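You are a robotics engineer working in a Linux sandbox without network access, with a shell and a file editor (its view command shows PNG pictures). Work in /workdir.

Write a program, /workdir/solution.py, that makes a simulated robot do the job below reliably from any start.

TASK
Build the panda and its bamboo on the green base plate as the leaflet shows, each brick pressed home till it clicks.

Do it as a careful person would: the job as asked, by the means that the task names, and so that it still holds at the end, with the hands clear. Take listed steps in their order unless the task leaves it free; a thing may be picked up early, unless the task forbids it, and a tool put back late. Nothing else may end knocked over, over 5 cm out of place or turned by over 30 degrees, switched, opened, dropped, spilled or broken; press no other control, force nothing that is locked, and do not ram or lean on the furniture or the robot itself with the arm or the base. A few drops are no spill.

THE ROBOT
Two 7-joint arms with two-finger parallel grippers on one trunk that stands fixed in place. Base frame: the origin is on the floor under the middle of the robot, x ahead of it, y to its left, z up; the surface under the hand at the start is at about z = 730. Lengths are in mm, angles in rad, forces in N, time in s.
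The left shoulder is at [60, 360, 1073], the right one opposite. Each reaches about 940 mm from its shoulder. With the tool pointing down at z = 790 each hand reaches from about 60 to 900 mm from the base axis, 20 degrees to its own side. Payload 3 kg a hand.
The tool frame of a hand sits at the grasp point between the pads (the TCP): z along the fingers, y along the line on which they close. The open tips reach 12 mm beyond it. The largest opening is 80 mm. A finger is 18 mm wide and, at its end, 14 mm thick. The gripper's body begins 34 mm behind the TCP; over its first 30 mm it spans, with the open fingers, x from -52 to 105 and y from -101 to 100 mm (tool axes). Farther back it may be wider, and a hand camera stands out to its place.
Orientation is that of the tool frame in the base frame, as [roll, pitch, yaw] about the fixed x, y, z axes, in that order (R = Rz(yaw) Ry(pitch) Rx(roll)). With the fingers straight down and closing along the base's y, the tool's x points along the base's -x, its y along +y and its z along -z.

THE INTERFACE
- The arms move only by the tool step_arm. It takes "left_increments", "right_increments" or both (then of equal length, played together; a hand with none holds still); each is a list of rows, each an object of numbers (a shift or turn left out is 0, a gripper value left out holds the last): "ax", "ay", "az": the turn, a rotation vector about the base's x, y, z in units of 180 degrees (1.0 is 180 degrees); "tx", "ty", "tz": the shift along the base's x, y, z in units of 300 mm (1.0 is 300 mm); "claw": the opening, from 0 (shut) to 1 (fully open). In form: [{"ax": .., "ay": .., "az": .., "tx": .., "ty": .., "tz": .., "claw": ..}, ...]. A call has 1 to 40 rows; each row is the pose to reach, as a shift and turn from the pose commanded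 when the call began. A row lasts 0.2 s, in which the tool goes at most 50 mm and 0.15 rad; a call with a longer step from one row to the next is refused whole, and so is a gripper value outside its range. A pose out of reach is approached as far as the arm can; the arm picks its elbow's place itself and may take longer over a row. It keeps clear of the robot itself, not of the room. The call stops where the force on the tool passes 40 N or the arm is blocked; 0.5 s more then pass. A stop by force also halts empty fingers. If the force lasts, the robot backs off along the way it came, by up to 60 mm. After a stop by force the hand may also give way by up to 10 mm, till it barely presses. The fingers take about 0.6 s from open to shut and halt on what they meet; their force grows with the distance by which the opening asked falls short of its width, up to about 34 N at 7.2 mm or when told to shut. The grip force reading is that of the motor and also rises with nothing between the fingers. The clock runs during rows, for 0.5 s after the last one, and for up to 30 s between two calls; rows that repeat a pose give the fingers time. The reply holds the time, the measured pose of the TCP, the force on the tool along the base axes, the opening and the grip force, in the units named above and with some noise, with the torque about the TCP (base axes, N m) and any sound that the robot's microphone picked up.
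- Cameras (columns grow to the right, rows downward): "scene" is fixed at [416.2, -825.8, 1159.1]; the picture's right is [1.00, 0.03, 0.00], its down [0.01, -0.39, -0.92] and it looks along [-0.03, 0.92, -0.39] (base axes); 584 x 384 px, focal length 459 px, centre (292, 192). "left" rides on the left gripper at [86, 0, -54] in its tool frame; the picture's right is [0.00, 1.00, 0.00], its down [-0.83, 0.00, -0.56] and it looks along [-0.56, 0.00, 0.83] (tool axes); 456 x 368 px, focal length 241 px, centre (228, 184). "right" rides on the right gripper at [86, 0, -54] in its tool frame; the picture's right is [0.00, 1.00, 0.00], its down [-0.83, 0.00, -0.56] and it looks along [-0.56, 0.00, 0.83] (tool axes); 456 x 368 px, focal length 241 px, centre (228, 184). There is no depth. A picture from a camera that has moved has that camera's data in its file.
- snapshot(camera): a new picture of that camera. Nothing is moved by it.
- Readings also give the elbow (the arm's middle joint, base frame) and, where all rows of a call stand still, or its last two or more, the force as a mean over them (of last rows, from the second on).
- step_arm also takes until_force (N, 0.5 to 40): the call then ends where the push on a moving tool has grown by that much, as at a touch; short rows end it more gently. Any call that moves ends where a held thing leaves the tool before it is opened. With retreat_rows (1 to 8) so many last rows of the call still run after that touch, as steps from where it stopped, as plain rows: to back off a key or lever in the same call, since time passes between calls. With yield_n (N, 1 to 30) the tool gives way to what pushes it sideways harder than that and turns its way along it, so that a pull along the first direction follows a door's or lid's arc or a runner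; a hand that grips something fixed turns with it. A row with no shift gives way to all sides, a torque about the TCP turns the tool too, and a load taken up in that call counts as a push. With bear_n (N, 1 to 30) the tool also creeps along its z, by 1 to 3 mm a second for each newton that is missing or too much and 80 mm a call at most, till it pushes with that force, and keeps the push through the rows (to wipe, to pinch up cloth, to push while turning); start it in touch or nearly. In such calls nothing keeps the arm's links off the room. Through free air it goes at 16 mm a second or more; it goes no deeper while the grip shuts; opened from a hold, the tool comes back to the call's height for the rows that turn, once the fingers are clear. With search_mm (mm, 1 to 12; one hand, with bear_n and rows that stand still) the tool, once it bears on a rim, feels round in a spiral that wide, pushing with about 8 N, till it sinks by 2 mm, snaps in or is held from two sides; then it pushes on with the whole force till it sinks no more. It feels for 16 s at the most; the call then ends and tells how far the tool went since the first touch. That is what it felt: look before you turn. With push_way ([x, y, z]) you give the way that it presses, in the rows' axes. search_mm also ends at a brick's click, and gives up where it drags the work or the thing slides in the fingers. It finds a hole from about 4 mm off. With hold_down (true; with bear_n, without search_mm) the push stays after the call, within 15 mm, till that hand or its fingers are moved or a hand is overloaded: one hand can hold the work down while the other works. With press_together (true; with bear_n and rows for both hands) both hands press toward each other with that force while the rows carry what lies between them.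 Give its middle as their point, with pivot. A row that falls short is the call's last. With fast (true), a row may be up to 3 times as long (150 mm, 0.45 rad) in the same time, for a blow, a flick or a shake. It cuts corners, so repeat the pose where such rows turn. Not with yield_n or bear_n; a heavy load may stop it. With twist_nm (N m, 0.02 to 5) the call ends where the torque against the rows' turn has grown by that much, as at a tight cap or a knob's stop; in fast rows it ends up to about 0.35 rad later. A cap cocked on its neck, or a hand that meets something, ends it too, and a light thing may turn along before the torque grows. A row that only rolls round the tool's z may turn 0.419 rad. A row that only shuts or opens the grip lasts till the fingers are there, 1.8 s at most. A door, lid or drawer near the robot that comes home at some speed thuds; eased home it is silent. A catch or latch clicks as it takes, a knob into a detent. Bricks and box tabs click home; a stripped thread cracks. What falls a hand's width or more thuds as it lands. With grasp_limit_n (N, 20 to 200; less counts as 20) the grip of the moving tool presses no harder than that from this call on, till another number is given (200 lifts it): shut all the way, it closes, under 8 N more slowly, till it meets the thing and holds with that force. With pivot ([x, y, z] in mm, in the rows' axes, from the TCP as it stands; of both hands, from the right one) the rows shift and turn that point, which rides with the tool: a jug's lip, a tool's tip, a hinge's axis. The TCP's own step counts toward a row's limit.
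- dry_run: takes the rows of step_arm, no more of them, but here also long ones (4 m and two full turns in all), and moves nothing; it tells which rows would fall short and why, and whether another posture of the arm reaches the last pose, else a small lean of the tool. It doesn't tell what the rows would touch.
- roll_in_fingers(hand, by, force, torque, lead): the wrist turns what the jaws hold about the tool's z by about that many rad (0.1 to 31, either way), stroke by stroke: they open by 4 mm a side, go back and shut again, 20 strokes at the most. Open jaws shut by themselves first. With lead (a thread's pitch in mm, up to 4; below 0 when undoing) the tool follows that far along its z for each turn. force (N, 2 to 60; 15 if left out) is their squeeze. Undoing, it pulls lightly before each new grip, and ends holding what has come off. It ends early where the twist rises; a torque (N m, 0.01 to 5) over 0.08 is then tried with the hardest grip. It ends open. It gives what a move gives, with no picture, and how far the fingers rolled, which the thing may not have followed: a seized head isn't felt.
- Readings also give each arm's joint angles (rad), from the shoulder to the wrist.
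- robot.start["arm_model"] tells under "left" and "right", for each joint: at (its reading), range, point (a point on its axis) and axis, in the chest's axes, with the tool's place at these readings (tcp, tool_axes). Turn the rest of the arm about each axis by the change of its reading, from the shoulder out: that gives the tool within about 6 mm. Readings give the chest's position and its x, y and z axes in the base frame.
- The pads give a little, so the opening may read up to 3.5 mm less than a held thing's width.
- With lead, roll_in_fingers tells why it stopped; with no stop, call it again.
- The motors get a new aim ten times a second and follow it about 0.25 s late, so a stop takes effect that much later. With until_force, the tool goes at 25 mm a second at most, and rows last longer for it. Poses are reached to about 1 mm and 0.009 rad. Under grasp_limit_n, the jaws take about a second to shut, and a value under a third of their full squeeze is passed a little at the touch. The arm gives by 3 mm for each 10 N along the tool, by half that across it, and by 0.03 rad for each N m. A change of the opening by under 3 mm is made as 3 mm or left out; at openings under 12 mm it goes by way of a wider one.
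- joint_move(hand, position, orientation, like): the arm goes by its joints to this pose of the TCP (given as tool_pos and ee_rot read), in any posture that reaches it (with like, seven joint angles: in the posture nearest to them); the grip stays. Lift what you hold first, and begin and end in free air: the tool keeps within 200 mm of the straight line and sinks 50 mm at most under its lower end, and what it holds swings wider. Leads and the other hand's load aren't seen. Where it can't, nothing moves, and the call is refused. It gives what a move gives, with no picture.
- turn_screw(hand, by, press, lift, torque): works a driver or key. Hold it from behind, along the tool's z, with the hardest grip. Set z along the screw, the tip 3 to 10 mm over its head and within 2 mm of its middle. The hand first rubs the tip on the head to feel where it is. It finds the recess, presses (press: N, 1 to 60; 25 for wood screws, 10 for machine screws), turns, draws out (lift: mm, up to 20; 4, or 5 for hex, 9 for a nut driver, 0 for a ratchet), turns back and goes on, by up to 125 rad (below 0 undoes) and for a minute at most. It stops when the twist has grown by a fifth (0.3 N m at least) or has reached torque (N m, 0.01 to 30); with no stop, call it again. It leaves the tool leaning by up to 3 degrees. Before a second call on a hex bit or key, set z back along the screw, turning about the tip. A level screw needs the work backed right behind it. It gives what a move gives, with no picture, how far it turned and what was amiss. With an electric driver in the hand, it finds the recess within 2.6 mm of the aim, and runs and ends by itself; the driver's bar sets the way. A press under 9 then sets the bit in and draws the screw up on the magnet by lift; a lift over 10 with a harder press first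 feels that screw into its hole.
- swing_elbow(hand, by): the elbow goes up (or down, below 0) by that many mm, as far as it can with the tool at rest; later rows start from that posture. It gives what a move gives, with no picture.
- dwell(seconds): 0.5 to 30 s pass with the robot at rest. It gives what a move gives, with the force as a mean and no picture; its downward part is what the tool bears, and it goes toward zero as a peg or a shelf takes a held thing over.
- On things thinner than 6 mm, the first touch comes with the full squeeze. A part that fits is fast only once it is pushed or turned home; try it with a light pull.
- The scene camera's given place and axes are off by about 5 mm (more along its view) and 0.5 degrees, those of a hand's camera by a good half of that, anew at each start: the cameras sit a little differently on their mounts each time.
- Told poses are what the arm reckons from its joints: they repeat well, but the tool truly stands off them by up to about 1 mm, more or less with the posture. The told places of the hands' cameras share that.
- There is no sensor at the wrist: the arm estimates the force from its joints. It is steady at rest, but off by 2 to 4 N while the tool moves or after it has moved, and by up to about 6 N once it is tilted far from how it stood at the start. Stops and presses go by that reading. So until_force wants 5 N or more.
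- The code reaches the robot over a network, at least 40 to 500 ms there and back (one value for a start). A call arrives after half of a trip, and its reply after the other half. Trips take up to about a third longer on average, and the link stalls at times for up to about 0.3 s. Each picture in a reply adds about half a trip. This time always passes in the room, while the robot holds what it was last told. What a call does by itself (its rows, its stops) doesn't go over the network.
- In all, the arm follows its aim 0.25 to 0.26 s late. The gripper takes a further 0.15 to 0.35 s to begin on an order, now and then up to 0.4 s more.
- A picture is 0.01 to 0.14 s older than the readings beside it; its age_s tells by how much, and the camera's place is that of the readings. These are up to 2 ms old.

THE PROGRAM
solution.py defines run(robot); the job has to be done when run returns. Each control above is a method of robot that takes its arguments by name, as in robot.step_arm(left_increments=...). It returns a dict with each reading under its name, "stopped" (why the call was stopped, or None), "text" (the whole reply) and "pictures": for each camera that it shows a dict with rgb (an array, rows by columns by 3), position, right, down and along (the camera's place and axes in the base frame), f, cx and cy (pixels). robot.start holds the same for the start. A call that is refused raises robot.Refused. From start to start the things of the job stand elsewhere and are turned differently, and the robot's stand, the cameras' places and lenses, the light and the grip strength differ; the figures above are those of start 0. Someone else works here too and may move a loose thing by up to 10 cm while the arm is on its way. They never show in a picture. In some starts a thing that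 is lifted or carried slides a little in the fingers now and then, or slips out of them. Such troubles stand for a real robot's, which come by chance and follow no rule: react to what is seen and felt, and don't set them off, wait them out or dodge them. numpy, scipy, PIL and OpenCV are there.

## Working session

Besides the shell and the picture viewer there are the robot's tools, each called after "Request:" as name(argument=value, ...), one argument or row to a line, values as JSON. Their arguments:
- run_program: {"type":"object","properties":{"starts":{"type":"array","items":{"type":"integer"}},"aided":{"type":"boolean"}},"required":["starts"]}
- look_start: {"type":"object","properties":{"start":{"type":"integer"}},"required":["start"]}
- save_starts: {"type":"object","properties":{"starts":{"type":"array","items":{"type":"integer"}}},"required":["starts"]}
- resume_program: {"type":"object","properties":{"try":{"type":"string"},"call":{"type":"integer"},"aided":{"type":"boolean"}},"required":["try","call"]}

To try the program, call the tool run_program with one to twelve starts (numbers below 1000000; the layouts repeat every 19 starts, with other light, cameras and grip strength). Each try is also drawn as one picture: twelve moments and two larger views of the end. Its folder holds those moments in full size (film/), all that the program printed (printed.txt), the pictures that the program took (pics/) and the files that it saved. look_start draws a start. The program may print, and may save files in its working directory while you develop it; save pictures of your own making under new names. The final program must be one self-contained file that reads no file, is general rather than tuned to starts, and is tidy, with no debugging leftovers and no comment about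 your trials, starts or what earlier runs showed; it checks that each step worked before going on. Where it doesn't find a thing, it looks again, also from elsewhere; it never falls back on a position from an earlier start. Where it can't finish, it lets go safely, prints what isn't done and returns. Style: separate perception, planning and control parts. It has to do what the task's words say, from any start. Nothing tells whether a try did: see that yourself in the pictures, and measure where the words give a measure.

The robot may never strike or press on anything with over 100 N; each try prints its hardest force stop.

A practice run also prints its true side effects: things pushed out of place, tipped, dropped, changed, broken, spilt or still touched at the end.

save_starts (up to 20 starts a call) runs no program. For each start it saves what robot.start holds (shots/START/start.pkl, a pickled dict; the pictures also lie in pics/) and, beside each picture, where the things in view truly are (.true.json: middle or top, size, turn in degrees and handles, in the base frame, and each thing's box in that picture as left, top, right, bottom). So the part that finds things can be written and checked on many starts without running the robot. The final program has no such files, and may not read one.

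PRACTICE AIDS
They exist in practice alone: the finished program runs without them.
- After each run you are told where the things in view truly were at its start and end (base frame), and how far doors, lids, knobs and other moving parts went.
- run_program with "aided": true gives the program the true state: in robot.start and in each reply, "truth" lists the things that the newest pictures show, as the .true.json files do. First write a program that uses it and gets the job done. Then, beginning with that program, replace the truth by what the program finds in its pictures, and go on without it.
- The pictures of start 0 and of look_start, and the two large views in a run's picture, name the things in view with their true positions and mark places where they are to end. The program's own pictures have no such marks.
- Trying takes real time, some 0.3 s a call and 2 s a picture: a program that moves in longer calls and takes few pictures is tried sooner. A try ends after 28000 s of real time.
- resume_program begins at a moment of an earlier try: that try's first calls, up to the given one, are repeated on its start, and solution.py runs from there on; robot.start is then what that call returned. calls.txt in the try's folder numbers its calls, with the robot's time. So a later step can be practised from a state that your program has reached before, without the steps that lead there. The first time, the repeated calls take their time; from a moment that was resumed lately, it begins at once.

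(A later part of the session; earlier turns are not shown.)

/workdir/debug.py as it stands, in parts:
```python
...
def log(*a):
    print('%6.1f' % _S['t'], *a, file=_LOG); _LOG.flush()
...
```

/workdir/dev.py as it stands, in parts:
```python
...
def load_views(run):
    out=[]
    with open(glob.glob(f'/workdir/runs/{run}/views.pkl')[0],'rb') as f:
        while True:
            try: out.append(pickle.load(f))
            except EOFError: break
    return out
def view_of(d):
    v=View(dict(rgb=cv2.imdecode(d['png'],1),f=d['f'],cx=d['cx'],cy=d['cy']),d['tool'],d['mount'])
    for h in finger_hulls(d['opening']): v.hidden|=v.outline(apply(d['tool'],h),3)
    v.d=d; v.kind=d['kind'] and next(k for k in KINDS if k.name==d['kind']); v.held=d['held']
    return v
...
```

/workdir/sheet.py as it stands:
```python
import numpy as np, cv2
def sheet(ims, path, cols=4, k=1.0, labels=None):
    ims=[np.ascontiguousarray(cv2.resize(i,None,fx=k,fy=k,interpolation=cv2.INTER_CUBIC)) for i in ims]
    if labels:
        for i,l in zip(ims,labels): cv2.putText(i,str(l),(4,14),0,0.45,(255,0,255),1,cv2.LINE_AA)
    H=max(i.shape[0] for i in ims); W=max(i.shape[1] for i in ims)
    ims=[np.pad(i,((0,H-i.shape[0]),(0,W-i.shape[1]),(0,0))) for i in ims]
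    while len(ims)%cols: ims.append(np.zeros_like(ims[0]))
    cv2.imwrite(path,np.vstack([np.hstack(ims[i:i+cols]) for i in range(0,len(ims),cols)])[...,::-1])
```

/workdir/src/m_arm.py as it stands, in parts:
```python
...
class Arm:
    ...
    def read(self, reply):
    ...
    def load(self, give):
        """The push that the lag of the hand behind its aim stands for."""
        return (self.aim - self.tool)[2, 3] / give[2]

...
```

```bash
cd /workdir; rm -f v/*.png; cat dev.py | head -60; python3 - <<'E'
from dev import *
vs=load_views('038_start140')
ims=[]
for n in (96,97,98,131):
    v=view_of(vs[n]); ims.append(cv2.resize(v.rgb[...,::-1],None,fx=1.6,fy=1.6,interpolation=cv2.INTER_CUBIC))
cv2.imwrite('v/a.png',np.vstack([np.hstack(ims[:2]),np.hstack(ims[2:])]))
E
```

```text
import glob, pickle, time
exec(''.join(open(f).read() for f in sorted(glob.glob('/workdir/src/[a-y]_*.py'))))
from sheet import sheet
np.set_printoptions(precision=2,suppress=True,linewidth=170)
def told_camera(p):
    M=np.stack([p['right'],p['down'],p['along']],1); U,_,V=np.linalg.svd(M)
    return pose(p['position'],U@V)
def draw(view, items, k=4, crop=None, pad=12):
    im=cv2.resize(view.rgb,None,fx=k,fy=k,interpolation=cv2.INTER_CUBIC)
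    allp=[]
    for it in items:
        m,T=it[:2]; idx=m.seen(view,T,it[2] if len(it)>2 else None)
        px=view.project(apply(T,m.points[idx])); allp.append(px)
        for q,g in zip((px+0.5)*k-0.5,1-m.on_box[idx].astype(int)):
            cv2.circle(im,(int(q[0]*16),int(q[1]*16)),16,[(255,0,0),(255,255,0),(255,0,255),(0,255,255)][g],-1,cv2.LINE_AA,4)
    if crop is True:
        a=np.concatenate(allp); lo=np.maximum(a.min(0)-pad,0).astype(int)*k; hi=(a.max(0)+pad).astype(int)*k
        return im[lo[1]:hi[1],lo[0]:hi[0]]
    if crop: return im[crop[1]*k:crop[3]*k,crop[0]*k:crop[2]*k]
    return im
def kind_of(name):
    n=name.replace('two','2').replace('-by-','x').replace('four','4').replace('six','6').replace('one','1').replace('building ','')
    return next((k for k in globals().values() if isinstance(k,Kind) and k.name==n),ORANGE_2X2)
def truth_pose(t):
    k=kind_of(t['name']); return flat_pose(t['centre'][0],t['centre'][1],t['centre'][2]-(k.height+4.2)/2-0.3,np.radians(t['yaw']))
KINDS=[k for k in list(globals().values()) if isinstance(k,Kind)]
def make_view(p,mount=None,grow=8):
    v=View(p,p['tool'],inverse(p['tool'])@told_camera(p) if mount is None else mount)
    for h in finger_hulls(p['opening']): v.hidden|=v.outline(apply(p['tool'],h),grow)
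    return v
def paint(maps):
    C=dict(mat=(0,0,160),wood=(110,80,30),green=(0,255,0),orange=(255,140,0),white=(255,255,255),black=(255,0,255))
    return np.clip(sum(maps[k][...,None]*np.array(c) for k,c in C.items()),0,255).astype(np.uint8)
def load_views(run):
    out=[]
    with open(glob.glob(f'/workdir/runs/{run}/views.pkl')[0],'rb') as f:
        while True:
            try: out.append(pickle.load(f))
            except EOFError: break
    return out
def view_of(d):
    v=View(dict(rgb=cv2.imdecode(d['png'],1),f=d['f'],cx=d['cx'],cy=d['cy']),d['tool'],d['mount'])
    for h in finger_hulls(d['opening']): v.hidden|=v.outline(apply(d['tool'],h),3)
    v.d=d; v.kind=d['kind'] and next(k for k in KINDS if k.name==d['kind']); v.held=d['held']
    return v
def load_table(run):
    t=TableMap.__new__(TableMap); t.__dict__=pickle.load(open(glob.glob(f'/workdir/runs/{run}/table.pkl')[0],'rb'))
    t.places = t.ORIGIN + t.CELL * np.dstack(np.mgrid[:t.SHAPE[0], :t.SHAPE[1]]); return t
class FakeArm: pass
def load_state(run,n):
    st=pickle.load(open(glob.glob(f'/workdir/runs/{run}/state{n}.pkl')[0],'rb')); names={k.name:k for k in BRICK_KINDS}
    sc=Scene(); sc.table=load_table(run); sc.plate=st['plate']; sc.level=st['level']; sc.seats=LEAFLET[:st['seats']]
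    sc.loose=[LooseBrick([Sighting(names[n],p,q) for n,p,q in x]) for x in st['loose']]
    arms=[]
    for a,tool in zip(st['arms'],st['tools']):
        x=FakeArm(); x.__dict__.update(a); x.tool=tool; x.kind=x.held=None; arms.append(x)
    return sc,arms
def map_image(sc,k=2):
    t=sc.table; im=np.zeros(t.SHAPE+(3,),np.uint8); im[t.top]=(70,50,20); im[t.within_mat(t.places)>0]=(40,60,110)
    h=t.height>0; im[h]=cv2.applyColorMap(np.uint8(np.clip(t.height*2.5,0,255)),cv2.COLORMAP_JET)[...,::-1][h]
```

View /workdir/v/a.png

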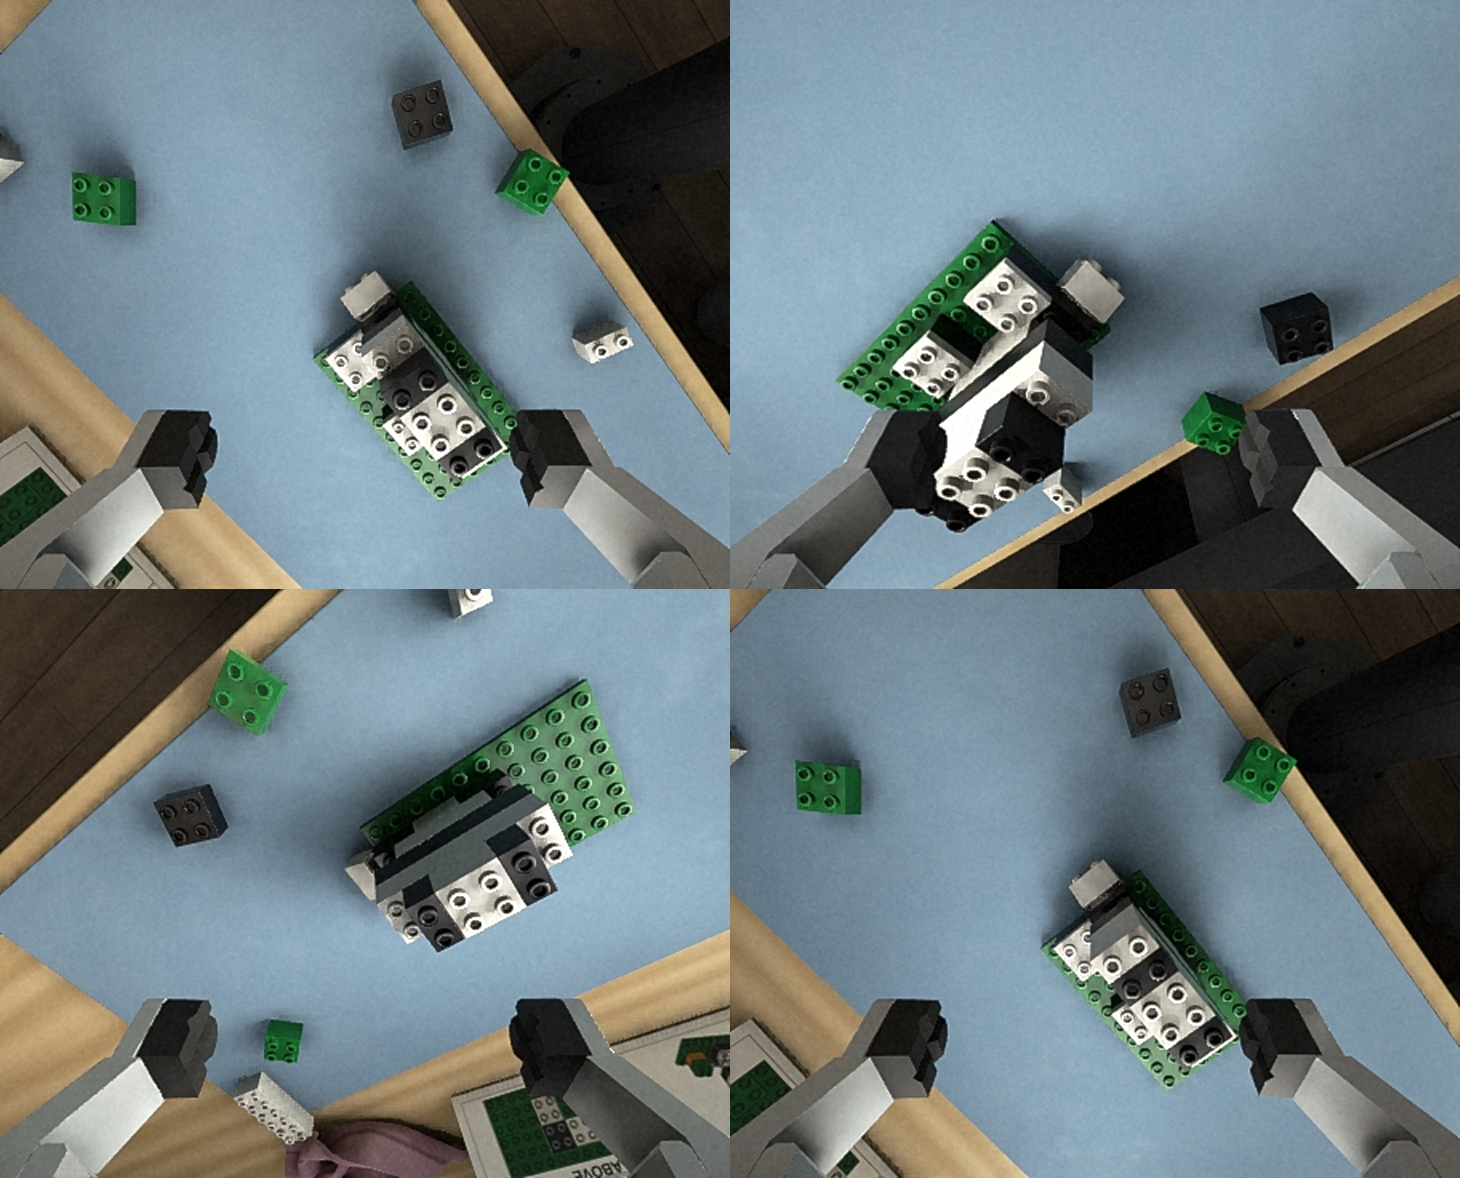

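```bash
cd /workdir; python3 - <<'E'
import glob,re,pickle,numpy as np
np.set_printoptions(precision=0,suppress=True)
n=0;runs=0
for d in sorted(glob.glob('runs/0[23][0-9]_*')):
    if int(d[5:8])<25: continue
    try: L=open(d+'/log.txt').read().split('\n')
    except: continue
    runs+=1; seat=None
    for i,l in enumerate(L):
        m=re.search(r'== seat (\d+)',l)
        if m: seat=int(m[1])
        if 'SETBACK the brick slipped' in l:
            stop=next((x for x in L[i-2:i] if 'STOP' in x),'')
            prev=[x for x in L[max(0,i-6):i] if 'HEARD' not in x and 'STOP' not in x][-1]
            fit=next((x for x in L[i:i+14] if 'stray fit' in x and 'array' in x),'')
            m=re.search(r"\('([\d.]+)', array\(\[([^\]]*)\]",fit)
            rel=None
            try:
                s=pickle.load(open(d+f'/state{seat}.pkl','rb'))
                p=np.array([float(x) for x in m[2].split(',')]); rel=(np.linalg.inv(s['plate'])@np.r_[p,1])[:3]
            except Exception as e: pass
            n+=1; print(d[5:],seat,re.findall(r'row \d+',stop),prev[7:30].strip(),rel)
print(n,runs)
E
```

```text
026_start21 5 ['row 11'] laying [0. 0. 1.] Tr [113. 106.   3.]
026_start31 16 ['row 12'] fingers 0 30.8 [   2. -116.   10.]
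028_start24 12 ['row 14'] fingers 0 30.7 [258.  -6.  10.]
030_start33 3 ['row 10'] fingers 0 31.1 [116. -92.   9.]
030_start46 17 ['row 15'] fingers 0 30.8 [57. 52. 18.]
032_start24 3 ['row 11'] laying [0. 0. 1.] Tr [ -16. -117.    9.]
032_start46 3 ['row 8'] laying [0. 0. 1.] Tr [ 89. 375.  10.]
032_start46 6 ['row 4'] fingers 0 30.7 [130.  23.  10.]
032_start54 10 ['row 7'] fingers 0 30.8 [335.  70.  10.]
033_start49 9 ['row 7'] fingers 0 31.0 None
033_start57 12 ['row 11'] fingers 0 31.2 [144. 130.  10.]
035_start79 1 ['row 6'] fingers 0 62.9 [  76. -156.    9.]
035_start79 1 ['row 19'] fingers 0 62.9 [-94.   0.  16.]
037_start120 3 ['row 11'] fingers 0 31.0 [ -33. -167.   10.]
037_start122 7 ['row 5'] fingers 0 31.0 [ -29. -197.   10.]
037_start123 6 ['row 5'] fingers 0 30.8 [  57. -147.   10.]
037_start129 9 ['row 11'] fingers 0 30.7 [110.  53.  11.]
037_start130 0 ['row 4'] fingers 0 30.9 [-308.  -44.   10.]
037_start130 2 ['row 9'] fingers 0 62.7 None
037_start131 9 ['row 7'] fingers 0 31.1 [ -0.  13. 116.]
038_start132 16 ['row 19'] fingers 0 30.6 [104.   4.  15.]
038_start134 13 ['row 8'] fingers 0 30.9 [-312.  -67.   10.]
038_start139 8 ['row 5'] fingers 0 30.8 [126. -57.   9.]
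038_start139 17 ['row 13'] laying [-0. -0.  1.] [125.  21.  13.]
038_start141 12 ['row 7'] laying [0. 0. 1.] Tr [-125.  -11.   10.]
25 114
```

```bash
cd /workdir; cat src/e_locate.py
```

```text
# ======================================================================================
# Perception: close looks at a loose brick, a held brick and the build
# ======================================================================================

X, Y, Z, ABOUT_X, ABOUT_Y, ABOUT_Z = np.eye(6)
SURE = 3.0                  # the quality of a sighting from close by


def middle_of(kind, placed):
    return apply(placed, (0, 0, kind.height / 2))


def is_aslant(placed):
    return tilt_of(placed) > 0.04


def settle_loose(views, table, kind, guess, search=False):
    """The kind's best fit to the views among its resting poses near the guess."""
    model, fits = loose_model(kind), []
    for rest in table.resting_poses(kind, guess):
        start = rest
        if search:
            start = best_match(views[0], model, rest, [(X, 8), (Y, 8), (0.03 * ABOUT_Z, 5)], middle_of(kind, rest))
        aslant = is_aslant(rest)
        spread = [4, 4, 2, 0.06, 0.06, 0.1] if aslant else [4, 4, 0.3, 0.002, 0.002, 0.1]
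        fit = fit_pose(model, views, start, spread)
        fits.append(fit._replace(support=fit.support - 0.03 * aslant))
    return max(fits, key=lambda fit: fit.support)


def identify_loose(view, maps, table, brick):
    """The likeliest kind and pose of a brick in a close view of the place where it was sighted; None if it isn't there.

    A small brick also fits a part of a larger one, so size counts.
    """
    options = []
    for kind, sighting in brick.sightings.items():
        fit = settle_loose([view], table, kind, sighting.pose, search=True)
        outline = outline_quality(view, maps, kind, fit.pose)[0]
        if fit.support + outline / 4 > 0.55:
            score = fit.support + outline / 2 + 0.02 * kind.length * kind.width + 0.04 * (kind == brick.kind)
            options.append((score, Sighting(kind, fit.pose, SURE)))
    return max(options, key=lambda option: option[0], default=(0, None))[1]


def locate_held(view, kind, held):
    """The fit of the brick between the fingers. It may slide and turn in the plane of the pads; a thin plate also cocks.

    One picture hardly tells its distance, so it counts as only sunk or risen unless another pose fits clearly better.
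    """
    model, expected = loose_model(kind), view.tool @ held
    axes = np.kron(np.eye(2), flat_pose(0, 0, 0, yaw_of(view.tool))[:3, :3])
    nothing = np.zeros_like(view.hidden)

    def fit_from(guess, sideways, pitch):
        spread = np.array([sideways, 0.5, 2, 0.05 if is_thin(kind) else 0.006, pitch, 0.006])
        return fit_pose(model, [view], guess, axes @ np.diag(spread ** -2.0) @ axes.T, hidden=nothing)

    middle = middle_of(kind, expected)
    ray = unit(middle - view.eye)
    sweeps = [(np.r_[1.5 * ray, 0, 0, 0], 6), (np.r_[0.6 * np.cross(ray, view.tool[:3, 1]), 0, 0, 0], 16),
              (axes @ ABOUT_Y * 0.05, 6)]
    turned = fit_from(best_match(view, model, expected, sweeps, middle, nothing), 2, 0.05)
    shifted = fit_from(nudged(expected, np.r_[middle_of(kind, turned.pose) - middle, 0, 0, 0]), 2, 0.001)
    sunk = fit_from(best_match(view, model, expected, [(0.5 * Z, 20)], middle, nothing), 0.35, 0.001)
    still = fit_from(expected, 0.35, 0.001)
    return max((still, 0.0), (sunk, 0.02), (shifted, 0.08), (turned, 0.12), key=lambda pair: pair[0].support - pair[1])[0]


def edge_support(view, model, placed, chosen, hidden=None):
    """The share of the chosen points in sight that lie on an edge, and their number."""
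    index = model.seen(view, placed, hidden)
    index = index[chosen[index]]
    if not len(index):
        return 0.0, 0
    offset, distinct = nearest_edges(view, *model.image_edges(view, placed, index)[1:], model.glint[index], 1.0)
    return float((distinct * np.exp(-0.5 * offset ** 2)).mean()), len(index)


def is_on_grid(view, model, placed, hidden=None):
    """A plate's studs also fit a whole pitch to the side. Tells whether its outline fits best at this pose."""
    outlines = [edge_support(view, model, placed @ pose(PITCH * np.array(shift)), model.on_box, hidden)[0]
                for shift in ((0, 0, 0), (1, 0, 0), (-1, 0, 0), (0, 1, 0), (0, -1, 0))]
    return outlines[0] > max(outlines[1:]) - 0.05


def locate_plate(view, maps, plate):
    """The fit of the bare base plate in a view whose camera is only roughly known, or None."""
    model, spread, ray = edge_model(build_blocks(())), [8, 8, 8, 0.03, 0.03, 0.03], np.r_[unit(plate[:3, 3] - view.eye), 0, 0, 0]
    fits = []
    for radius, step in ((30, 4.5), (8, 2.5), (5, 1.5)):
        matches = [slide_to_match(view, model, nudged(plate, step * (farther * ray + 0.006 * yaw * ABOUT_Z)), radius, maps["green"])
                   for farther, yaw in product(range(-4, 5), (-1, 0, 1))]
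        _, plate = max(matches, key=lambda match: match[0])
        fits.append(fit_pose(model, [view], fit_pose(model, [view], plate, spread).pose, spread))
    return max((fit for fit in fits if fit.support > 0.5 and is_on_grid(view, model, fit.pose)),
               key=lambda fit: fit.support, default=None)


def locate_build(view, seats, plate, hidden=None):
    """The fit of the base plate with the bricks on it, or None where it isn't within some mm of that pose."""
    model = edge_model(build_blocks(seats))
    guess = best_match(view, model, plate, [(X, 5), (Y, 5), (0.0125 * ABOUT_Z, 4)], plate[:3, 3], hidden)
    fit = fit_pose(model, [view], guess, [3, 3, 1, 0.002, 0.002, 0.03], hidden=hidden)
    return fit if fit.support > 0.42 and is_on_grid(view, model, fit.pose, hidden) else None


def search_build(view, seats, plate, hidden=None):
    """The fit of the build anywhere in the view, or None."""
    model = edge_model(build_blocks(seats))
    matches = [slide_to_match(view, model, plate @ flat_pose(0, 0, 0, yaw), 130, hidden=hidden)
               for yaw in np.arange(-1.5, 1.5, 0.05)]
    guesses = [slide_to_match(view, model, guess, 25, hidden=hidden)[1] for _, guess in sorted(matches, key=lambda m: -m[0])[:6]]
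    return max(filter(None, (locate_build(view, seats, guess, hidden) for guess in guesses)),
               key=lambda fit: fit.support, default=None)


def panda_lean(view, seats, plate, hidden=None):
    """How far the panda's top stands off its place, in the base frame. It leans where a joint in it has come open."""
    blocks = [seat_block(seat) for seat in seats if seat in PANDA_BODY]
    if len(blocks) < 2:
        return np.zeros(3)
    foot = seat_pose(PANDA_BODY[0])[:3, 3]
    model = edge_model(tuple(b._replace(x=b.x - foot[0], y=b.y - foot[1], z=b.z - foot[2]) for b in blocks))
    upright = plate @ pose(foot)
    sweeps = [(np.r_[0, 0, 0, 0.01 * plate[:3, 0]], 12), (np.r_[0, 0, 0, 0.01 * plate[:3, 1]], 6), (Z, 1)]
    guess = best_match(view, model, upright, sweeps, upright[:3, 3], hidden)
    fit = fit_pose(model, [view], guess, [0.03, 0.03, 0.1, 0.02, 0.02, 0.003], hidden=hidden)
    return (fit.pose - upright)[:3, 2] * (1, 1, 0) * model.high[:, 2].max() * (fit.support > 0.42)


def hangs(view, seats, resting, carried, pivot, hidden):
    """Whether the build has come along with the hand, perhaps sagging about the pivot, rather than stayed at rest."""
    model = edge_model(build_blocks(seats))
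    sweeps = [(X, 1), (Y, 1), (Z, 1), (0.02 * ABOUT_X, 4), (0.02 * ABOUT_Y, 4)]
    lifted = fit_pose(model, [view], best_match(view, model, carried, sweeps, pivot, hidden), [1, 1, 1, 0.02, 0.02, 0.01], hidden=hidden)
    stayed = locate_build(view, seats, resting, hidden)
    rise = apply(lifted.pose @ inverse(resting), pivot)[2] - pivot[2]
    return rise > 4 and (stayed is None or lifted.support > stayed.support)


# ======================================================================================
# Perception: a brick that lies anyhow
# ======================================================================================

@lru_cache(maxsize=None)
def attitudes(kind, most_tilt):
    """Rotations that cover the ways in which a brick may lie."""
    step, rotations = np.pi / 8, []
    for tilt in np.arange(0, most_tilt + 0.01, step):
        count = max(1, round(symmetry(kind) / step * np.sin(tilt)))
        yaws = np.arange(0, 2 * np.pi if np.sin(tilt) > 0.1 else symmetry(kind), min(0.26, 0.8 / kind.length))
        for way, yaw in product(np.arange(count) * symmetry(kind) / count, yaws):
            rotations.append(Rotation.from_euler("zxz", (way, tilt, yaw)).as_matrix())
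    return rotations


def locate_stray(looks, kind, place, most_tilt, could_lie):
    """The likeliest sighting of a brick near a place, from close views, or None. could_lie tells which poses can be."""
    model, (view, maps), views = loose_model(kind), looks[0], [view for view, _ in looks]
    size = full_size(kind)
    radius = int((0.2 * size[0] + 14) * view.focal / np.linalg.norm(place - view.eye))
    matches = [slide_to_match(view, model, pose(place, rotation) @ pose((0, 0, -size[2] / 2)), radius, maps[kind.colour], anchor=place)
               for rotation in attitudes(kind, most_tilt)]
    sightings = []
    for _, guess in sorted(matches, key=lambda match: -match[0])[:40]:
        middle = middle_of(kind, guess)
        guess = best_match(views[1], model, guess, [(np.r_[1.5 * unit(middle - view.eye), 0, 0, 0], 12)], middle)
        fit = fit_pose(model, views, guess, [5, 5, 5, 0.2, 0.2, 0.2], reaches=(4, 3, 2.5, 1.8, 1.5, 1.2, 0.9, 0.7, 0.7))
        if could_lie(kind, fit.pose):
            outline = np.mean([outline_quality(*look, kind, fit.pose)[0] for look in looks])
            sightings.append(((fit.support - 0.2) * fit.count * (0.5 + outline), Sighting(kind, fit.pose, fit.support + outline / 2)))
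    return max(sightings, key=lambda pair: pair[0], default=(0, None))[1]


# ======================================================================================
# Perception: what is known of the scene
# ======================================================================================

class LooseBrick:
    """A brick on the table, with a sighting for each kind that it may be. A tumbled one doesn't stand flat on the table."""

    def __init__(self, sightings, tumbled=False):
        self.sightings = {s.kind: s for s in sightings}
        self.kind, self.pose, self.quality = max(sightings, key=lambda s: s.quality)
        self.tumbled = tumbled
        self.spare = False      # the leaflet has no use for it, so it may not be what it seems
        self.shifted = False    # it lies where a hand has put it

    def corners(self):
        return apply(self.pose, loose_model(self.kind).corners())

    def overlaps(self, other):
        return any((np.abs(apply(inverse(a.pose), b.pose[:3, 3])[:2]) < half_size(a.kind) + 4).all()
                   for a, b in ((self, other), (other, self)))


class Scene:
    """The table, the loose bricks, and the base plate with the bricks seated so far."""

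    def __init__(self):
        self.level = TABLE_LEVEL + MAT_THICKNESS
        self.table = None
        self.plate = None
        self.seats = ()
        self.loose = []

    def find_plate(self, looks):
        found = [sightings[0] for view, maps in looks for sightings in find_bricks(view, maps, [BASE_PLATE], self.level)]
        best = max(found, key=lambda sighting: sighting.quality, default=None)
        if best is None or best.quality < 1.0:
            return False
        self.set_plate(best.pose)
        return True

    def set_plate(self, placed):
        self.plate = flat_pose(*placed[:2, 3], self.level, yaw_of(placed))

    def needed(self):
        return Counter(seat.kind for seat in LEAFLET[len(self.seats):])

    def stock(self):
        return Counter(brick.kind for brick in self.loose if not brick.spare)

    def sort_out(self):
        """Takes each loose brick for that kind which makes the stock suit the rest of the leaflet best."""
        needed = list(self.needed().elements())
        gains = np.array([[brick.sightings[kind].quality if kind in brick.sightings else 0.0 for kind in needed]
                          for brick in self.loose]).reshape(len(self.loose), len(needed))
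        uses = dict(zip(*linear_sum_assignment(gains, maximize=True)))
        for index, brick in enumerate(self.loose):
            brick.spare = index not in uses or gains[index, uses[index]] == 0
            if not brick.spare:
                brick.kind, brick.pose, brick.quality = brick.sightings[needed[uses[index]]]

    def build_outline(self, view, colour=None):
        """Mask of the build, or of its parts of one colour."""
        model, mask = edge_model(build_blocks(self.seats)), np.zeros_like(view.hidden)
        for index, block in enumerate(model.blocks):
            if colour in (None, block.colour):
                mask |= view.outline(apply(self.plate, model.corners(index)), grow=2)
        return mask

    def upright_bricks(self, looks):
        """The upright loose bricks in these views of the table. Their outlines are added to the colour maps."""
        sighted = []
        for view, maps in looks:
            build = self.build_outline(view)
            maps["brick"] = np.float32(build)
            outside = {name: values * (1 - build) for name, values in maps.items()}
            for sightings in find_bricks(view, outside, BRICK_KINDS, self.level - 1, lambda at: self.table.within_mat(at) > -150):
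                best = sightings[0]
                if best.quality > 1.05:
                    sighted.append(LooseBrick([s for s in sightings if s.quality > best.quality - 0.35
                                               or s.kind.length == best.kind.length]))
                    maps["brick"] += view.outline(sighted[-1].corners(), grow=3) * (best.quality > 1.15)
        bricks = []
        for brick in sorted(sighted, key=lambda brick: -brick.quality):
            if not any(brick.overlaps(other) for other in bricks):
                bricks.append(brick)
        views = [view for view, _ in looks]
        return [LooseBrick([Sighting(s.kind, fit.pose, s.quality + fit.support) for s in brick.sightings.values()
                            for fit in [settle_loose(views, self.table, s.kind, s.pose)]]) for brick in bricks]

    def check_stock(self, looks):
        """Keeps of the stock only what these views of the whole table show again."""
        seen = self.upright_bricks(looks)
        self.loose = [brick for brick in self.loose if any(
            brick.kind in other.sightings and np.linalg.norm((other.pose - brick.pose)[:3, 3]) < 8 for other in seen)]

    def forget_gone(self, looks):
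        """Drops from the stock the bricks in whose places these views show bare table."""
        def is_gone(brick):
            bare = []
            for view, maps in looks:
                if view.shows(view.project(brick.corners())).all():
                    bare.append((maps["mat"] + maps["wood"])[cv2.erode(view.outline(brick.corners()), disc(1)) > 0].mean())
            return bool(bare) and min(bare) > 0.5
        self.loose = [brick for brick in self.loose if not is_gone(brick)]

    def stray_places(self, looks, kind, near, reach):
        """Places within reach where the views show the kind's colour though no known brick is there, the likeliest first."""
        model = edge_model(build_blocks(self.seats))
        flat = self.table.places[::2, ::2].reshape(-1, 2)
        flat = flat[(np.linalg.norm(flat - near[:2], axis=1) < reach) & (self.table.within_mat(flat) > -130)]
        by_build = (np.abs((flat - self.plate[:2, 3]) @ self.plate[:2, :2]) < half_size(BASE_PLATE) + 30).all(1)
        highest = np.where(by_build, model.high[:, 2].max() + 30, 6 + full_size(kind)[0] / 2)
        points = np.concatenate([np.c_[flat, np.full(len(flat), self.level + z)][z <= highest] for z in range(4, 180, 6)])
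        evidence, witnesses = np.zeros(len(points)), np.zeros(len(points))
        for view, maps in looks:
            known = self.build_outline(view, kind.colour) | view.hidden
            for brick in self.loose:
                known |= view.outline(brick.corners(), grow=2)
            unexplained = stray_patches(view, maps, kind, known, self.level)
            pixels = view.project(points)
            shown = view.shows(pixels, known)
            evidence[shown] += cv2.GaussianBlur(unexplained, (0, 0), 2)[tuple(np.round(pixels[shown]).astype(int).T[::-1])]
            witnesses += shown
        score = evidence / (witnesses + 0.5)
        score *= np.where(self.table.tops(points, 6) > self.table.table_level, 0.6, 1)
        places, size = [], full_size(kind)[0]
        while len(points) and score.max() > 0.3 and len(places) < 12:
            apart = np.linalg.norm(points - points[score.argmax()], axis=1)
            place = points[(apart < size) & (score > 0.8 * score.max())].mean(0)
            places.append((np.linalg.norm(place[:2] - near[:2]) / 1500 - score.max(), place))
            score[np.linalg.norm(points[:, :2] - place[:2], axis=1) < 0.6 * size + 20] = 0
            score[apart < 12] = 0
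        return [place for _, place in sorted(places, key=lambda pair: pair[0])]

    def perches(self, kind):
        """Places spread over the build at which a brick could have come to rest."""
        places = []
        for stud in apply(self.plate, edge_model(build_blocks(self.seats)).studs) + (0, 0, STUD_HEIGHT + full_size(kind)[2] / 2):
            if all(np.linalg.norm((stud - place) * (1, 1, 2)) > 2 * PITCH - 1 for place in places):
                places.append(stud)
        return places
```

```bash
cd /workdir; cat src/h_path.py; ls src; sed -n 1,200p src/d_table.py
```

```text
# ======================================================================================
# Planning: the hand's shape, the room round it, and paths
# ======================================================================================

FULL_OPENING = 80.0
TIP_REACH = 12.0            # of the fingertips beyond the TCP
FINGER_WIDTH = 18.0
FINGER_THICKNESS = 14.0
WRIST_DISTANCE = 210.0      # from the TCP back to the wrist's joints
POINTING_DOWN = np.diag([-1.0, 1.0, -1.0])
ROW_SHIFT, ROW_TURN = 46.0, 0.142
CLOSE_CLEARANCE = 9.0
WIDE_CLEARANCE = 45.0       # also clears a brick that has fallen onto the build


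HAND_BODY = np.concatenate([
    box_surface((-32, -101, -107), (32, 101, -34), 12),     # the gripper
    box_surface((-54, -45, -93), (-32, 45, -52), 12),       # its connector box
    box_surface((32, -24, -110), (110, 24, -36), 12),       # the camera on its bracket
    box_surface((-50, -50, -300), (50, 50, -107), 20),      # the wrist
])


@lru_cache(maxsize=None)
def finger_points(narrow, wide):
    """The space that the fingers sweep between two openings, in the tool frame."""
    finger = np.r_[box_surface((-FINGER_WIDTH / 2, narrow / 2, -9), (FINGER_WIDTH / 2, wide / 2 + FINGER_THICKNESS, TIP_REACH), 4),
                   box_surface((-10, narrow / 2 + 4, -34), (10, wide / 2 + 26, -12), 8)]
    return np.r_[finger, finger * (1, -1, 1)]


def finger_hulls(opening):
    """Corners of the pads and of the shanks above them, in the tool frame."""
    hulls = []
    for side in (np.array([1, 1, 1]), np.array([1, -1, 1])):
        inner = opening / 2
        hulls.append(side * box_corners((-9, inner, -9), (9, inner + FINGER_THICKNESS, TIP_REACH)))
        hulls.append(side * np.r_[box_corners((-9, inner + 6, -9), (9, inner + 16, -6)),
                                  box_corners((-11, inner, -45), (11, inner + 28, -32))])
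    return hulls


def hand_rotation(yaw, lean=0.0, roll=0.0):
    """Fingers down, the camera behind them as seen along yaw; a lean tips the wrist away from the camera's side."""
    return turn((0, 0, yaw)) @ turn((0, lean, 0)) @ turn((roll, 0, 0)) @ POINTING_DOWN


def as_standing(brick):
    """A stand-in for a brick that lies anyhow: a plain box that stands on its lowest face, and its pose."""
    kind, placed, size = brick.kind, brick.pose, full_size(brick.kind)
    up = np.abs(placed[2, :3]).argmax()
    if up == 2 and placed[2, 2] > 0:
        return kind, placed
    along, across = sorted({0, 1, 2} - {up}, key=lambda axis: -size[axis])
    x, z = placed[:3, along], placed[:3, up] * np.sign(placed[2, up])
    box = kind._replace(length=size[along] / PITCH, width=size[across] / PITCH, height=size[up])
    return box, pose(apply(placed, (0, 0, size[2] / 2)) - z * size[up] / 2, np.stack([x, np.cross(z, x), z], 1))


class Room:
    """What a hand has to stay above: the table with its things, the loose bricks and the build."""

    def __init__(self, scene, without=None, daring=False):
        self.table = scene.table
        self.daring = daring                # leaves out the things beside the mat, whose heights are upper bounds
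        self.cruising_level = scene.level + BRICK_HEIGHT + STUD_HEIGHT + 3    # clears bricks that aren't known of
        self.boxes = []
        for block in build_blocks(scene.seats):
            placed, half = scene.plate @ pose((block.x, block.y, 0)), np.array([block.columns, block.rows]) * PITCH / 2
            top = scene.level + block.z + block.height
            self.boxes += [(placed, half - PLAY, top), (placed, half - PITCH / 2 + STUD_RADIUS, top + STUD_HEIGHT)]
        for brick in scene.loose:
            if brick is not without:
                corners = brick.corners()
                placed = flat_pose(*corners.mean(0), yaw_of(as_standing(brick)[1]))
                half = np.abs(apply(inverse(placed), corners)[:, :2]).max(0)
                self.boxes.append((placed, half + 3, corners[:, 2].max() + 1))

    def floor(self, points, margin):
        """For each point the level of the table, or of the highest brick that comes within the margin of it sideways."""
        floor = self.table.ground(points, margin + 1.5)
        middle = points[:, :2].mean(0)
        radius = np.linalg.norm(points[:, :2] - middle, axis=1).max() + 2 * abs(margin)
        for placed, half, top in self.boxes:
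            if np.linalg.norm(placed[:2, 3] - middle) < radius + np.linalg.norm(half):
                over = (np.abs((points[:, :2] - placed[:2, 3]) @ placed[:2, :2]) < half + margin).all(1)
                floor[over] = np.maximum(floor[over], top)
        return floor

    def headroom(self, points, margin):
        """By how much the lowest of the points clears all that comes within the margin of it sideways."""
        tops = 0 if self.daring else self.table.tops(points, margin + 4)
        return float((points[:, 2] - np.maximum(self.floor(points, margin), tops)).min())

    def could_lie(self, kind, placed):
        """Whether a brick at this pose rests on something without being sunk into it."""
        points, middle = apply(placed, brick_surface(kind)), middle_of(kind, placed)
        return ((points[:, 2] - self.table.ground(points, -4)).min() > -2.5 and middle[2] - self.floor(middle[None], -2)[0] > -4
                and (points[:, 2] - self.floor(points, -6)).min() > -6 and (points[:, 2] - self.floor(points, 3)).min() < 2.5)

    def intrusion(self, tool, narrow, wide):
        """How far short of this pose the hand may be stopped, coming straight down to work its fingers there."""
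        return max(0.0, 0.3 - self.headroom(apply(tool, finger_points(narrow, wide)), 0.8),
                   4 - self.headroom(apply(tool, HAND_BODY), 4))

    def admits(self, tool, narrow, wide):
        return self.intrusion(tool, narrow, wide) == 0


def unwound(arm, tool):
    """A pose as position, tilt and yaw; the yaw is counted as the wrist has to turn, round its middle position."""
    _, _, z, w = Rotation.from_matrix(tool[:3, :3] @ POINTING_DOWN).as_quat()
    middle = easy_yaw(arm, tool[:3, 3])
    yaw = middle + wrapped(2 * np.arctan2(z, w) - middle)
    return np.r_[tool[:3, 3], turn_vector(turn((0, 0, -yaw)) @ tool[:3, :3] @ POINTING_DOWN), yaw]


def wound(state):
    return pose(state[:3], turn((0, 0, state[6])) @ turn(state[3:6]) @ POINTING_DOWN)


def easy_yaw(arm, position):
    x, y = position[:2] - arm.shoulder[:2]
    return np.arctan2(y, x) - arm.sign * np.pi / 4


def strain(arm, tool):
    """A rough cost of a pose for the arm: 0 where it is at ease, infinite where it can't be reached."""
    wrist = apply(tool, (0, 0, -WRIST_DISTANCE)) - arm.shoulder
    near, far = np.linalg.norm(wrist[:2]), np.linalg.norm(wrist)
    twist = abs(unwound(arm, tool)[6] - easy_yaw(arm, tool[:3, 3]))
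    tipped_back = tool[:2, 2] @ unit(wrist[:2])         # this brings the forearm down to the table
    if near < 235 or far > 880 or twist > 2.95 or tipped_back > 0.58:
        return np.inf
    across = -arm.sign * tool[1, 3]                     # towards the other shoulder
    return (max(0, 290 - near) + max(0, far - 790) + max(0, across - 300)) / 25 + max(0, twist - 2.2) * 3


def efforts(states):
    """How many rows each stretch between the states takes."""
    change = np.diff(states, axis=0)
    return np.maximum(np.linalg.norm(change[:, :3], axis=1) / ROW_SHIFT,
                      (np.linalg.norm(change[:, 3:6], axis=1) + np.abs(change[:, 6])) / ROW_TURN)


def rows_along(states):
    """Poses for the rows along a line of states, with a gentle start and end."""
    done = np.r_[0, np.cumsum(efforts(states) + 1e-9)]
    count = int(np.ceil(done[-1]))
    shares = np.arange(1, count + 1) / count if count < 2 else np.r_[np.arange(0.5, count) / count, 1]
    return [wound(state) for state in np.stack([np.interp(shares * done[-1], done, column) for column in states.T], 1)]


def plan_route(arm, room, start, goal, load, clearance):
    """Rows that go up from start, across with this clearance over all that is in the way, and down to goal."""
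    ends = np.array([unwound(arm, start), unwound(arm, goal)])
    states = np.linspace(*ends, int(efforts(ends)[0] * 2.5) + 2)
    outward = states[:, :2] - arm.shoulder[:2]
    radii = np.linalg.norm(outward, axis=1)
    least = np.linspace(*np.minimum(radii[[0, -1]], 330), len(states))
    states[:, :2] += outward * np.maximum(least / radii - 1, 0)[:, None]
    if room is None:
        needed = np.full(len(states), ends[:, 2].max())
    else:
        shape = np.r_[HAND_BODY, load]
        shapes = [apply(wound(state), shape) for state in states]
        needed = states[:, 2] + [max(clearance - room.headroom(points, 12), room.cruising_level - points[:, 2].min())
                                 for points in shapes]
    way = np.r_[0, np.cumsum(np.linalg.norm(np.diff(states[:, :2], axis=0), axis=1) + 100 * np.abs(np.diff(states[:, 6])))]
    apart = np.abs(way[:, None] - way)
    floor = (needed - np.maximum(apart - 35, 0)).max(1)
    states[:, 2] = np.maximum.reduce([floor, np.full(len(states), ends[:, 2].min()),
                                      ends[0, 2] - apart[0], ends[1, 2] - apart[-1]])
    legs = [np.array([ends[0], states[0]]), states, np.array([states[-1], ends[1]])]
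    return [row for leg in legs if efforts(leg).sum() > 0.01 for row in rows_along(leg)] or [goal]
a_model.py
b_edges.py
c_colour.py
d_table.py
e_locate.py
h_path.py
i_grips.py
m_arm.py
n_scout.py
o_builder.py
# ======================================================================================
# Perception: the table, and the cameras' mounts
# ======================================================================================

TABLE_LEVEL = 730.0
MAT_THICKNESS = 6.0
LOW_THING_HEIGHT = 45.0
LEAFLET_SLOPE = np.tan(np.radians(60))


class TableMap:
    """The mat's outline and the heights of whatever else stands on the table, carved from the views."""

    CELL = 3.0
    ORIGIN = np.array([100.0, -850.0])
    SHAPE = (340, 570)

    def __init__(self, looks, mat_level):
        self.mat_level, self.table_level = mat_level, mat_level - MAT_THICKNESS
        self.places = self.ORIGIN + self.CELL * np.dstack(np.mgrid[:self.SHAPE[0], :self.SHAPE[1]])
        self._widened = {}
        self._find_mat(looks)
        self._carve(looks)

    def _read(self, view, image, level):
        pixels = view.project(np.dstack([self.places, np.full(self.SHAPE, level)]))
        return cv2.remap(image, pixels.astype(np.float32), None, cv2.INTER_LINEAR)

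    def _find_mat(self, looks):
        mat = sum(self._read(view, maps["mat"], self.mat_level) for view, maps in looks)
        wood = sum(self._read(view, maps["wood"], self.mat_level) for view, maps in looks)
        mask = cv2.morphologyEx(np.uint8(mat > wood + 0.3), cv2.MORPH_OPEN, np.ones((7, 7), np.uint8))
        _, labels, stats, _ = cv2.connectedComponentsWithStats(mask, connectivity=4)
        points = self.places[labels == 1 + stats[1:, cv2.CC_STAT_AREA].argmax()]
        middle, size, degrees = cv2.minAreaRect(points.astype(np.float32))
        self.mat_pose = flat_pose(*middle, self.mat_level, np.radians(degrees))
        self.mat_half = np.array(size) / 2 + self.CELL / 2

    def within_mat(self, points):
        """How far inside the mat's edge the points lie; below 0 outside."""
        points = np.asarray(points, float)
        local = (points[..., :2] - self.mat_pose[:2, 3]) @ self.mat_pose[:2, :2]
        return (self.mat_half - np.abs(local)).min(-1)

    def ground(self, points, margin=0.0):
        return np.where(self.within_mat(points) > -margin, self.mat_level, self.table_level)

    def _carve(self, looks):
        """A place is free from the height at which some camera sees bare table through it."""
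        bare = []
        for view, maps in looks:
            pixels = np.dstack(np.meshgrid(np.arange(view.rgb.shape[1]), np.arange(view.rgb.shape[0])))
            on_mat = self.within_mat(view.on_level(pixels, self.mat_level)) > -8
            mask = np.uint8(maps["wood"] + maps["mat"] * on_mat + maps.get("brick", 0) > 0.5)
            mask = cv2.morphologyEx(mask, cv2.MORPH_CLOSE, np.ones((4, 4), np.uint8))
            bare.append(np.float32(cv2.morphologyEx(mask, cv2.MORPH_OPEN, np.ones((7, 7), np.uint8))))
        height = np.full(self.SHAPE, 300.0)
        for level in np.r_[240:80:-20, 80:-1:-8]:
            free = sum(self._read(view, mask, self.table_level + level) for (view, _), mask in zip(looks, bare)) > 0.5
            height[free] = level
        _, labels, stats, _ = cv2.connectedComponentsWithStats(np.uint8(height == 0))
        top = np.zeros(self.SHAPE, np.uint8)
        cv2.fillConvexPoly(top, cv2.convexHull(cv2.findNonZero(np.uint8(labels == 1 + stats[1:, cv2.CC_STAT_AREA].argmax()))), 1)
        self.top = top > 0
        behind = np.maximum.accumulate(self.top, axis=0)
        on_mat = self.within_mat(self.places) > 4
        height[~behind | on_mat | ~np.maximum.accumulate(on_mat.any(1))[:, None]] = 0
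        # What the views can't bound is taken to rise no more steeply than the leaflet on its stand.
        depth = cv2.distanceTransform(np.uint8(height > 0), cv2.DIST_L2, 5) * self.CELL
        self.height = np.minimum(height, np.maximum(LOW_THING_HEIGHT, LEAFLET_SLOPE * depth + 8))

    def clear(self, points):
        """Takes back what was held to be a thing beside the mat, where a brick with these corners is."""
        middle = points[:, :2].mean(0)
        self.height[np.linalg.norm(self.places - middle, axis=2) < np.linalg.norm(points[:, :2] - middle, axis=1).max() + 12] = 0
        self._widened.clear()

    def resting_poses(self, kind, placed):
        """The ways in which an upright brick may lie here: flat on the mat or table, or aslant over the mat's edge."""
        (x, y, _), yaw = placed[:3, 3], yaw_of(placed)
        corners = self.within_mat(apply(flat_pose(x, y, 0, yaw), box_corners((*-half_size(kind), 0), (*half_size(kind), 0))))
        middle = self.within_mat((x, y))
        poses = []
        if middle > -8:
            poses.append(flat_pose(x, y, self.mat_level, yaw))
        if corners.max() < 8:
            poses.append(flat_pose(x, y, self.table_level, yaw))
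        if middle < 8 and corners.max() > -5:
            inward = np.array([self.within_mat((x + 1, y)) - middle, self.within_mat((x, y + 1)) - middle, 0])
            slope = MAT_THICKNESS / max(-corners.min(), 16)
            level = self.table_level + slope * (middle - corners.min())
            poses.append(nudged(flat_pose(x, y, level, yaw), np.r_[0, 0, 0, slope * np.cross(inward, (0, 0, 1))]))
        return poses

    def tops(self, points, margin):
        """The level of the highest thing beside the mat that comes within the margin of each point."""
        cells = round(margin / self.CELL)
        if cells not in self._widened:
            self._widened[cells] = cv2.dilate(self.height, disc(cells))
        index = np.round((points[:, :2] - self.ORIGIN) / self.CELL).astype(int).clip(0, np.array(self.SHAPE) - 1)
        return self.table_level + self._widened[cells][tuple(index.T)]


def solve_mount(shots, mount, level):
    """The camera's true pose on the hand, and the base plate's pose, from fits of the plate in several views.

    The plate lies flat at the level that the hand has felt. The third result tells how badly the views agree.
    """
    slack = np.diag([0.3, 0.3, 0.3, 0.0015, 0.0015, 0.001]) ** 2
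    seen = [(view.tool, inverse(view.camera) @ fit.pose,
             np.linalg.cholesky(np.linalg.inv(np.linalg.inv(fit.information) + slack)).T) for view, fit in shots]

    def unpack(values):
        return mount @ nudged(np.eye(4), values[:6]), flat_pose(values[6], values[7], level, values[8])

    def misses(values):
        trial, plate = unpack(values)
        rows = [weight @ difference(tool @ trial @ local, plate) for tool, local, weight in seen]
        return np.concatenate(rows + [values[:6] / [4, 4, 8, 0.008, 0.008, 0.008]])
    first = shots[0][1].pose
    solution = least_squares(misses, np.r_[np.zeros(6), first[:2, 3], yaw_of(first)], loss="soft_l1", x_scale="jac")
    return *unpack(solution.x), solution.cost
```

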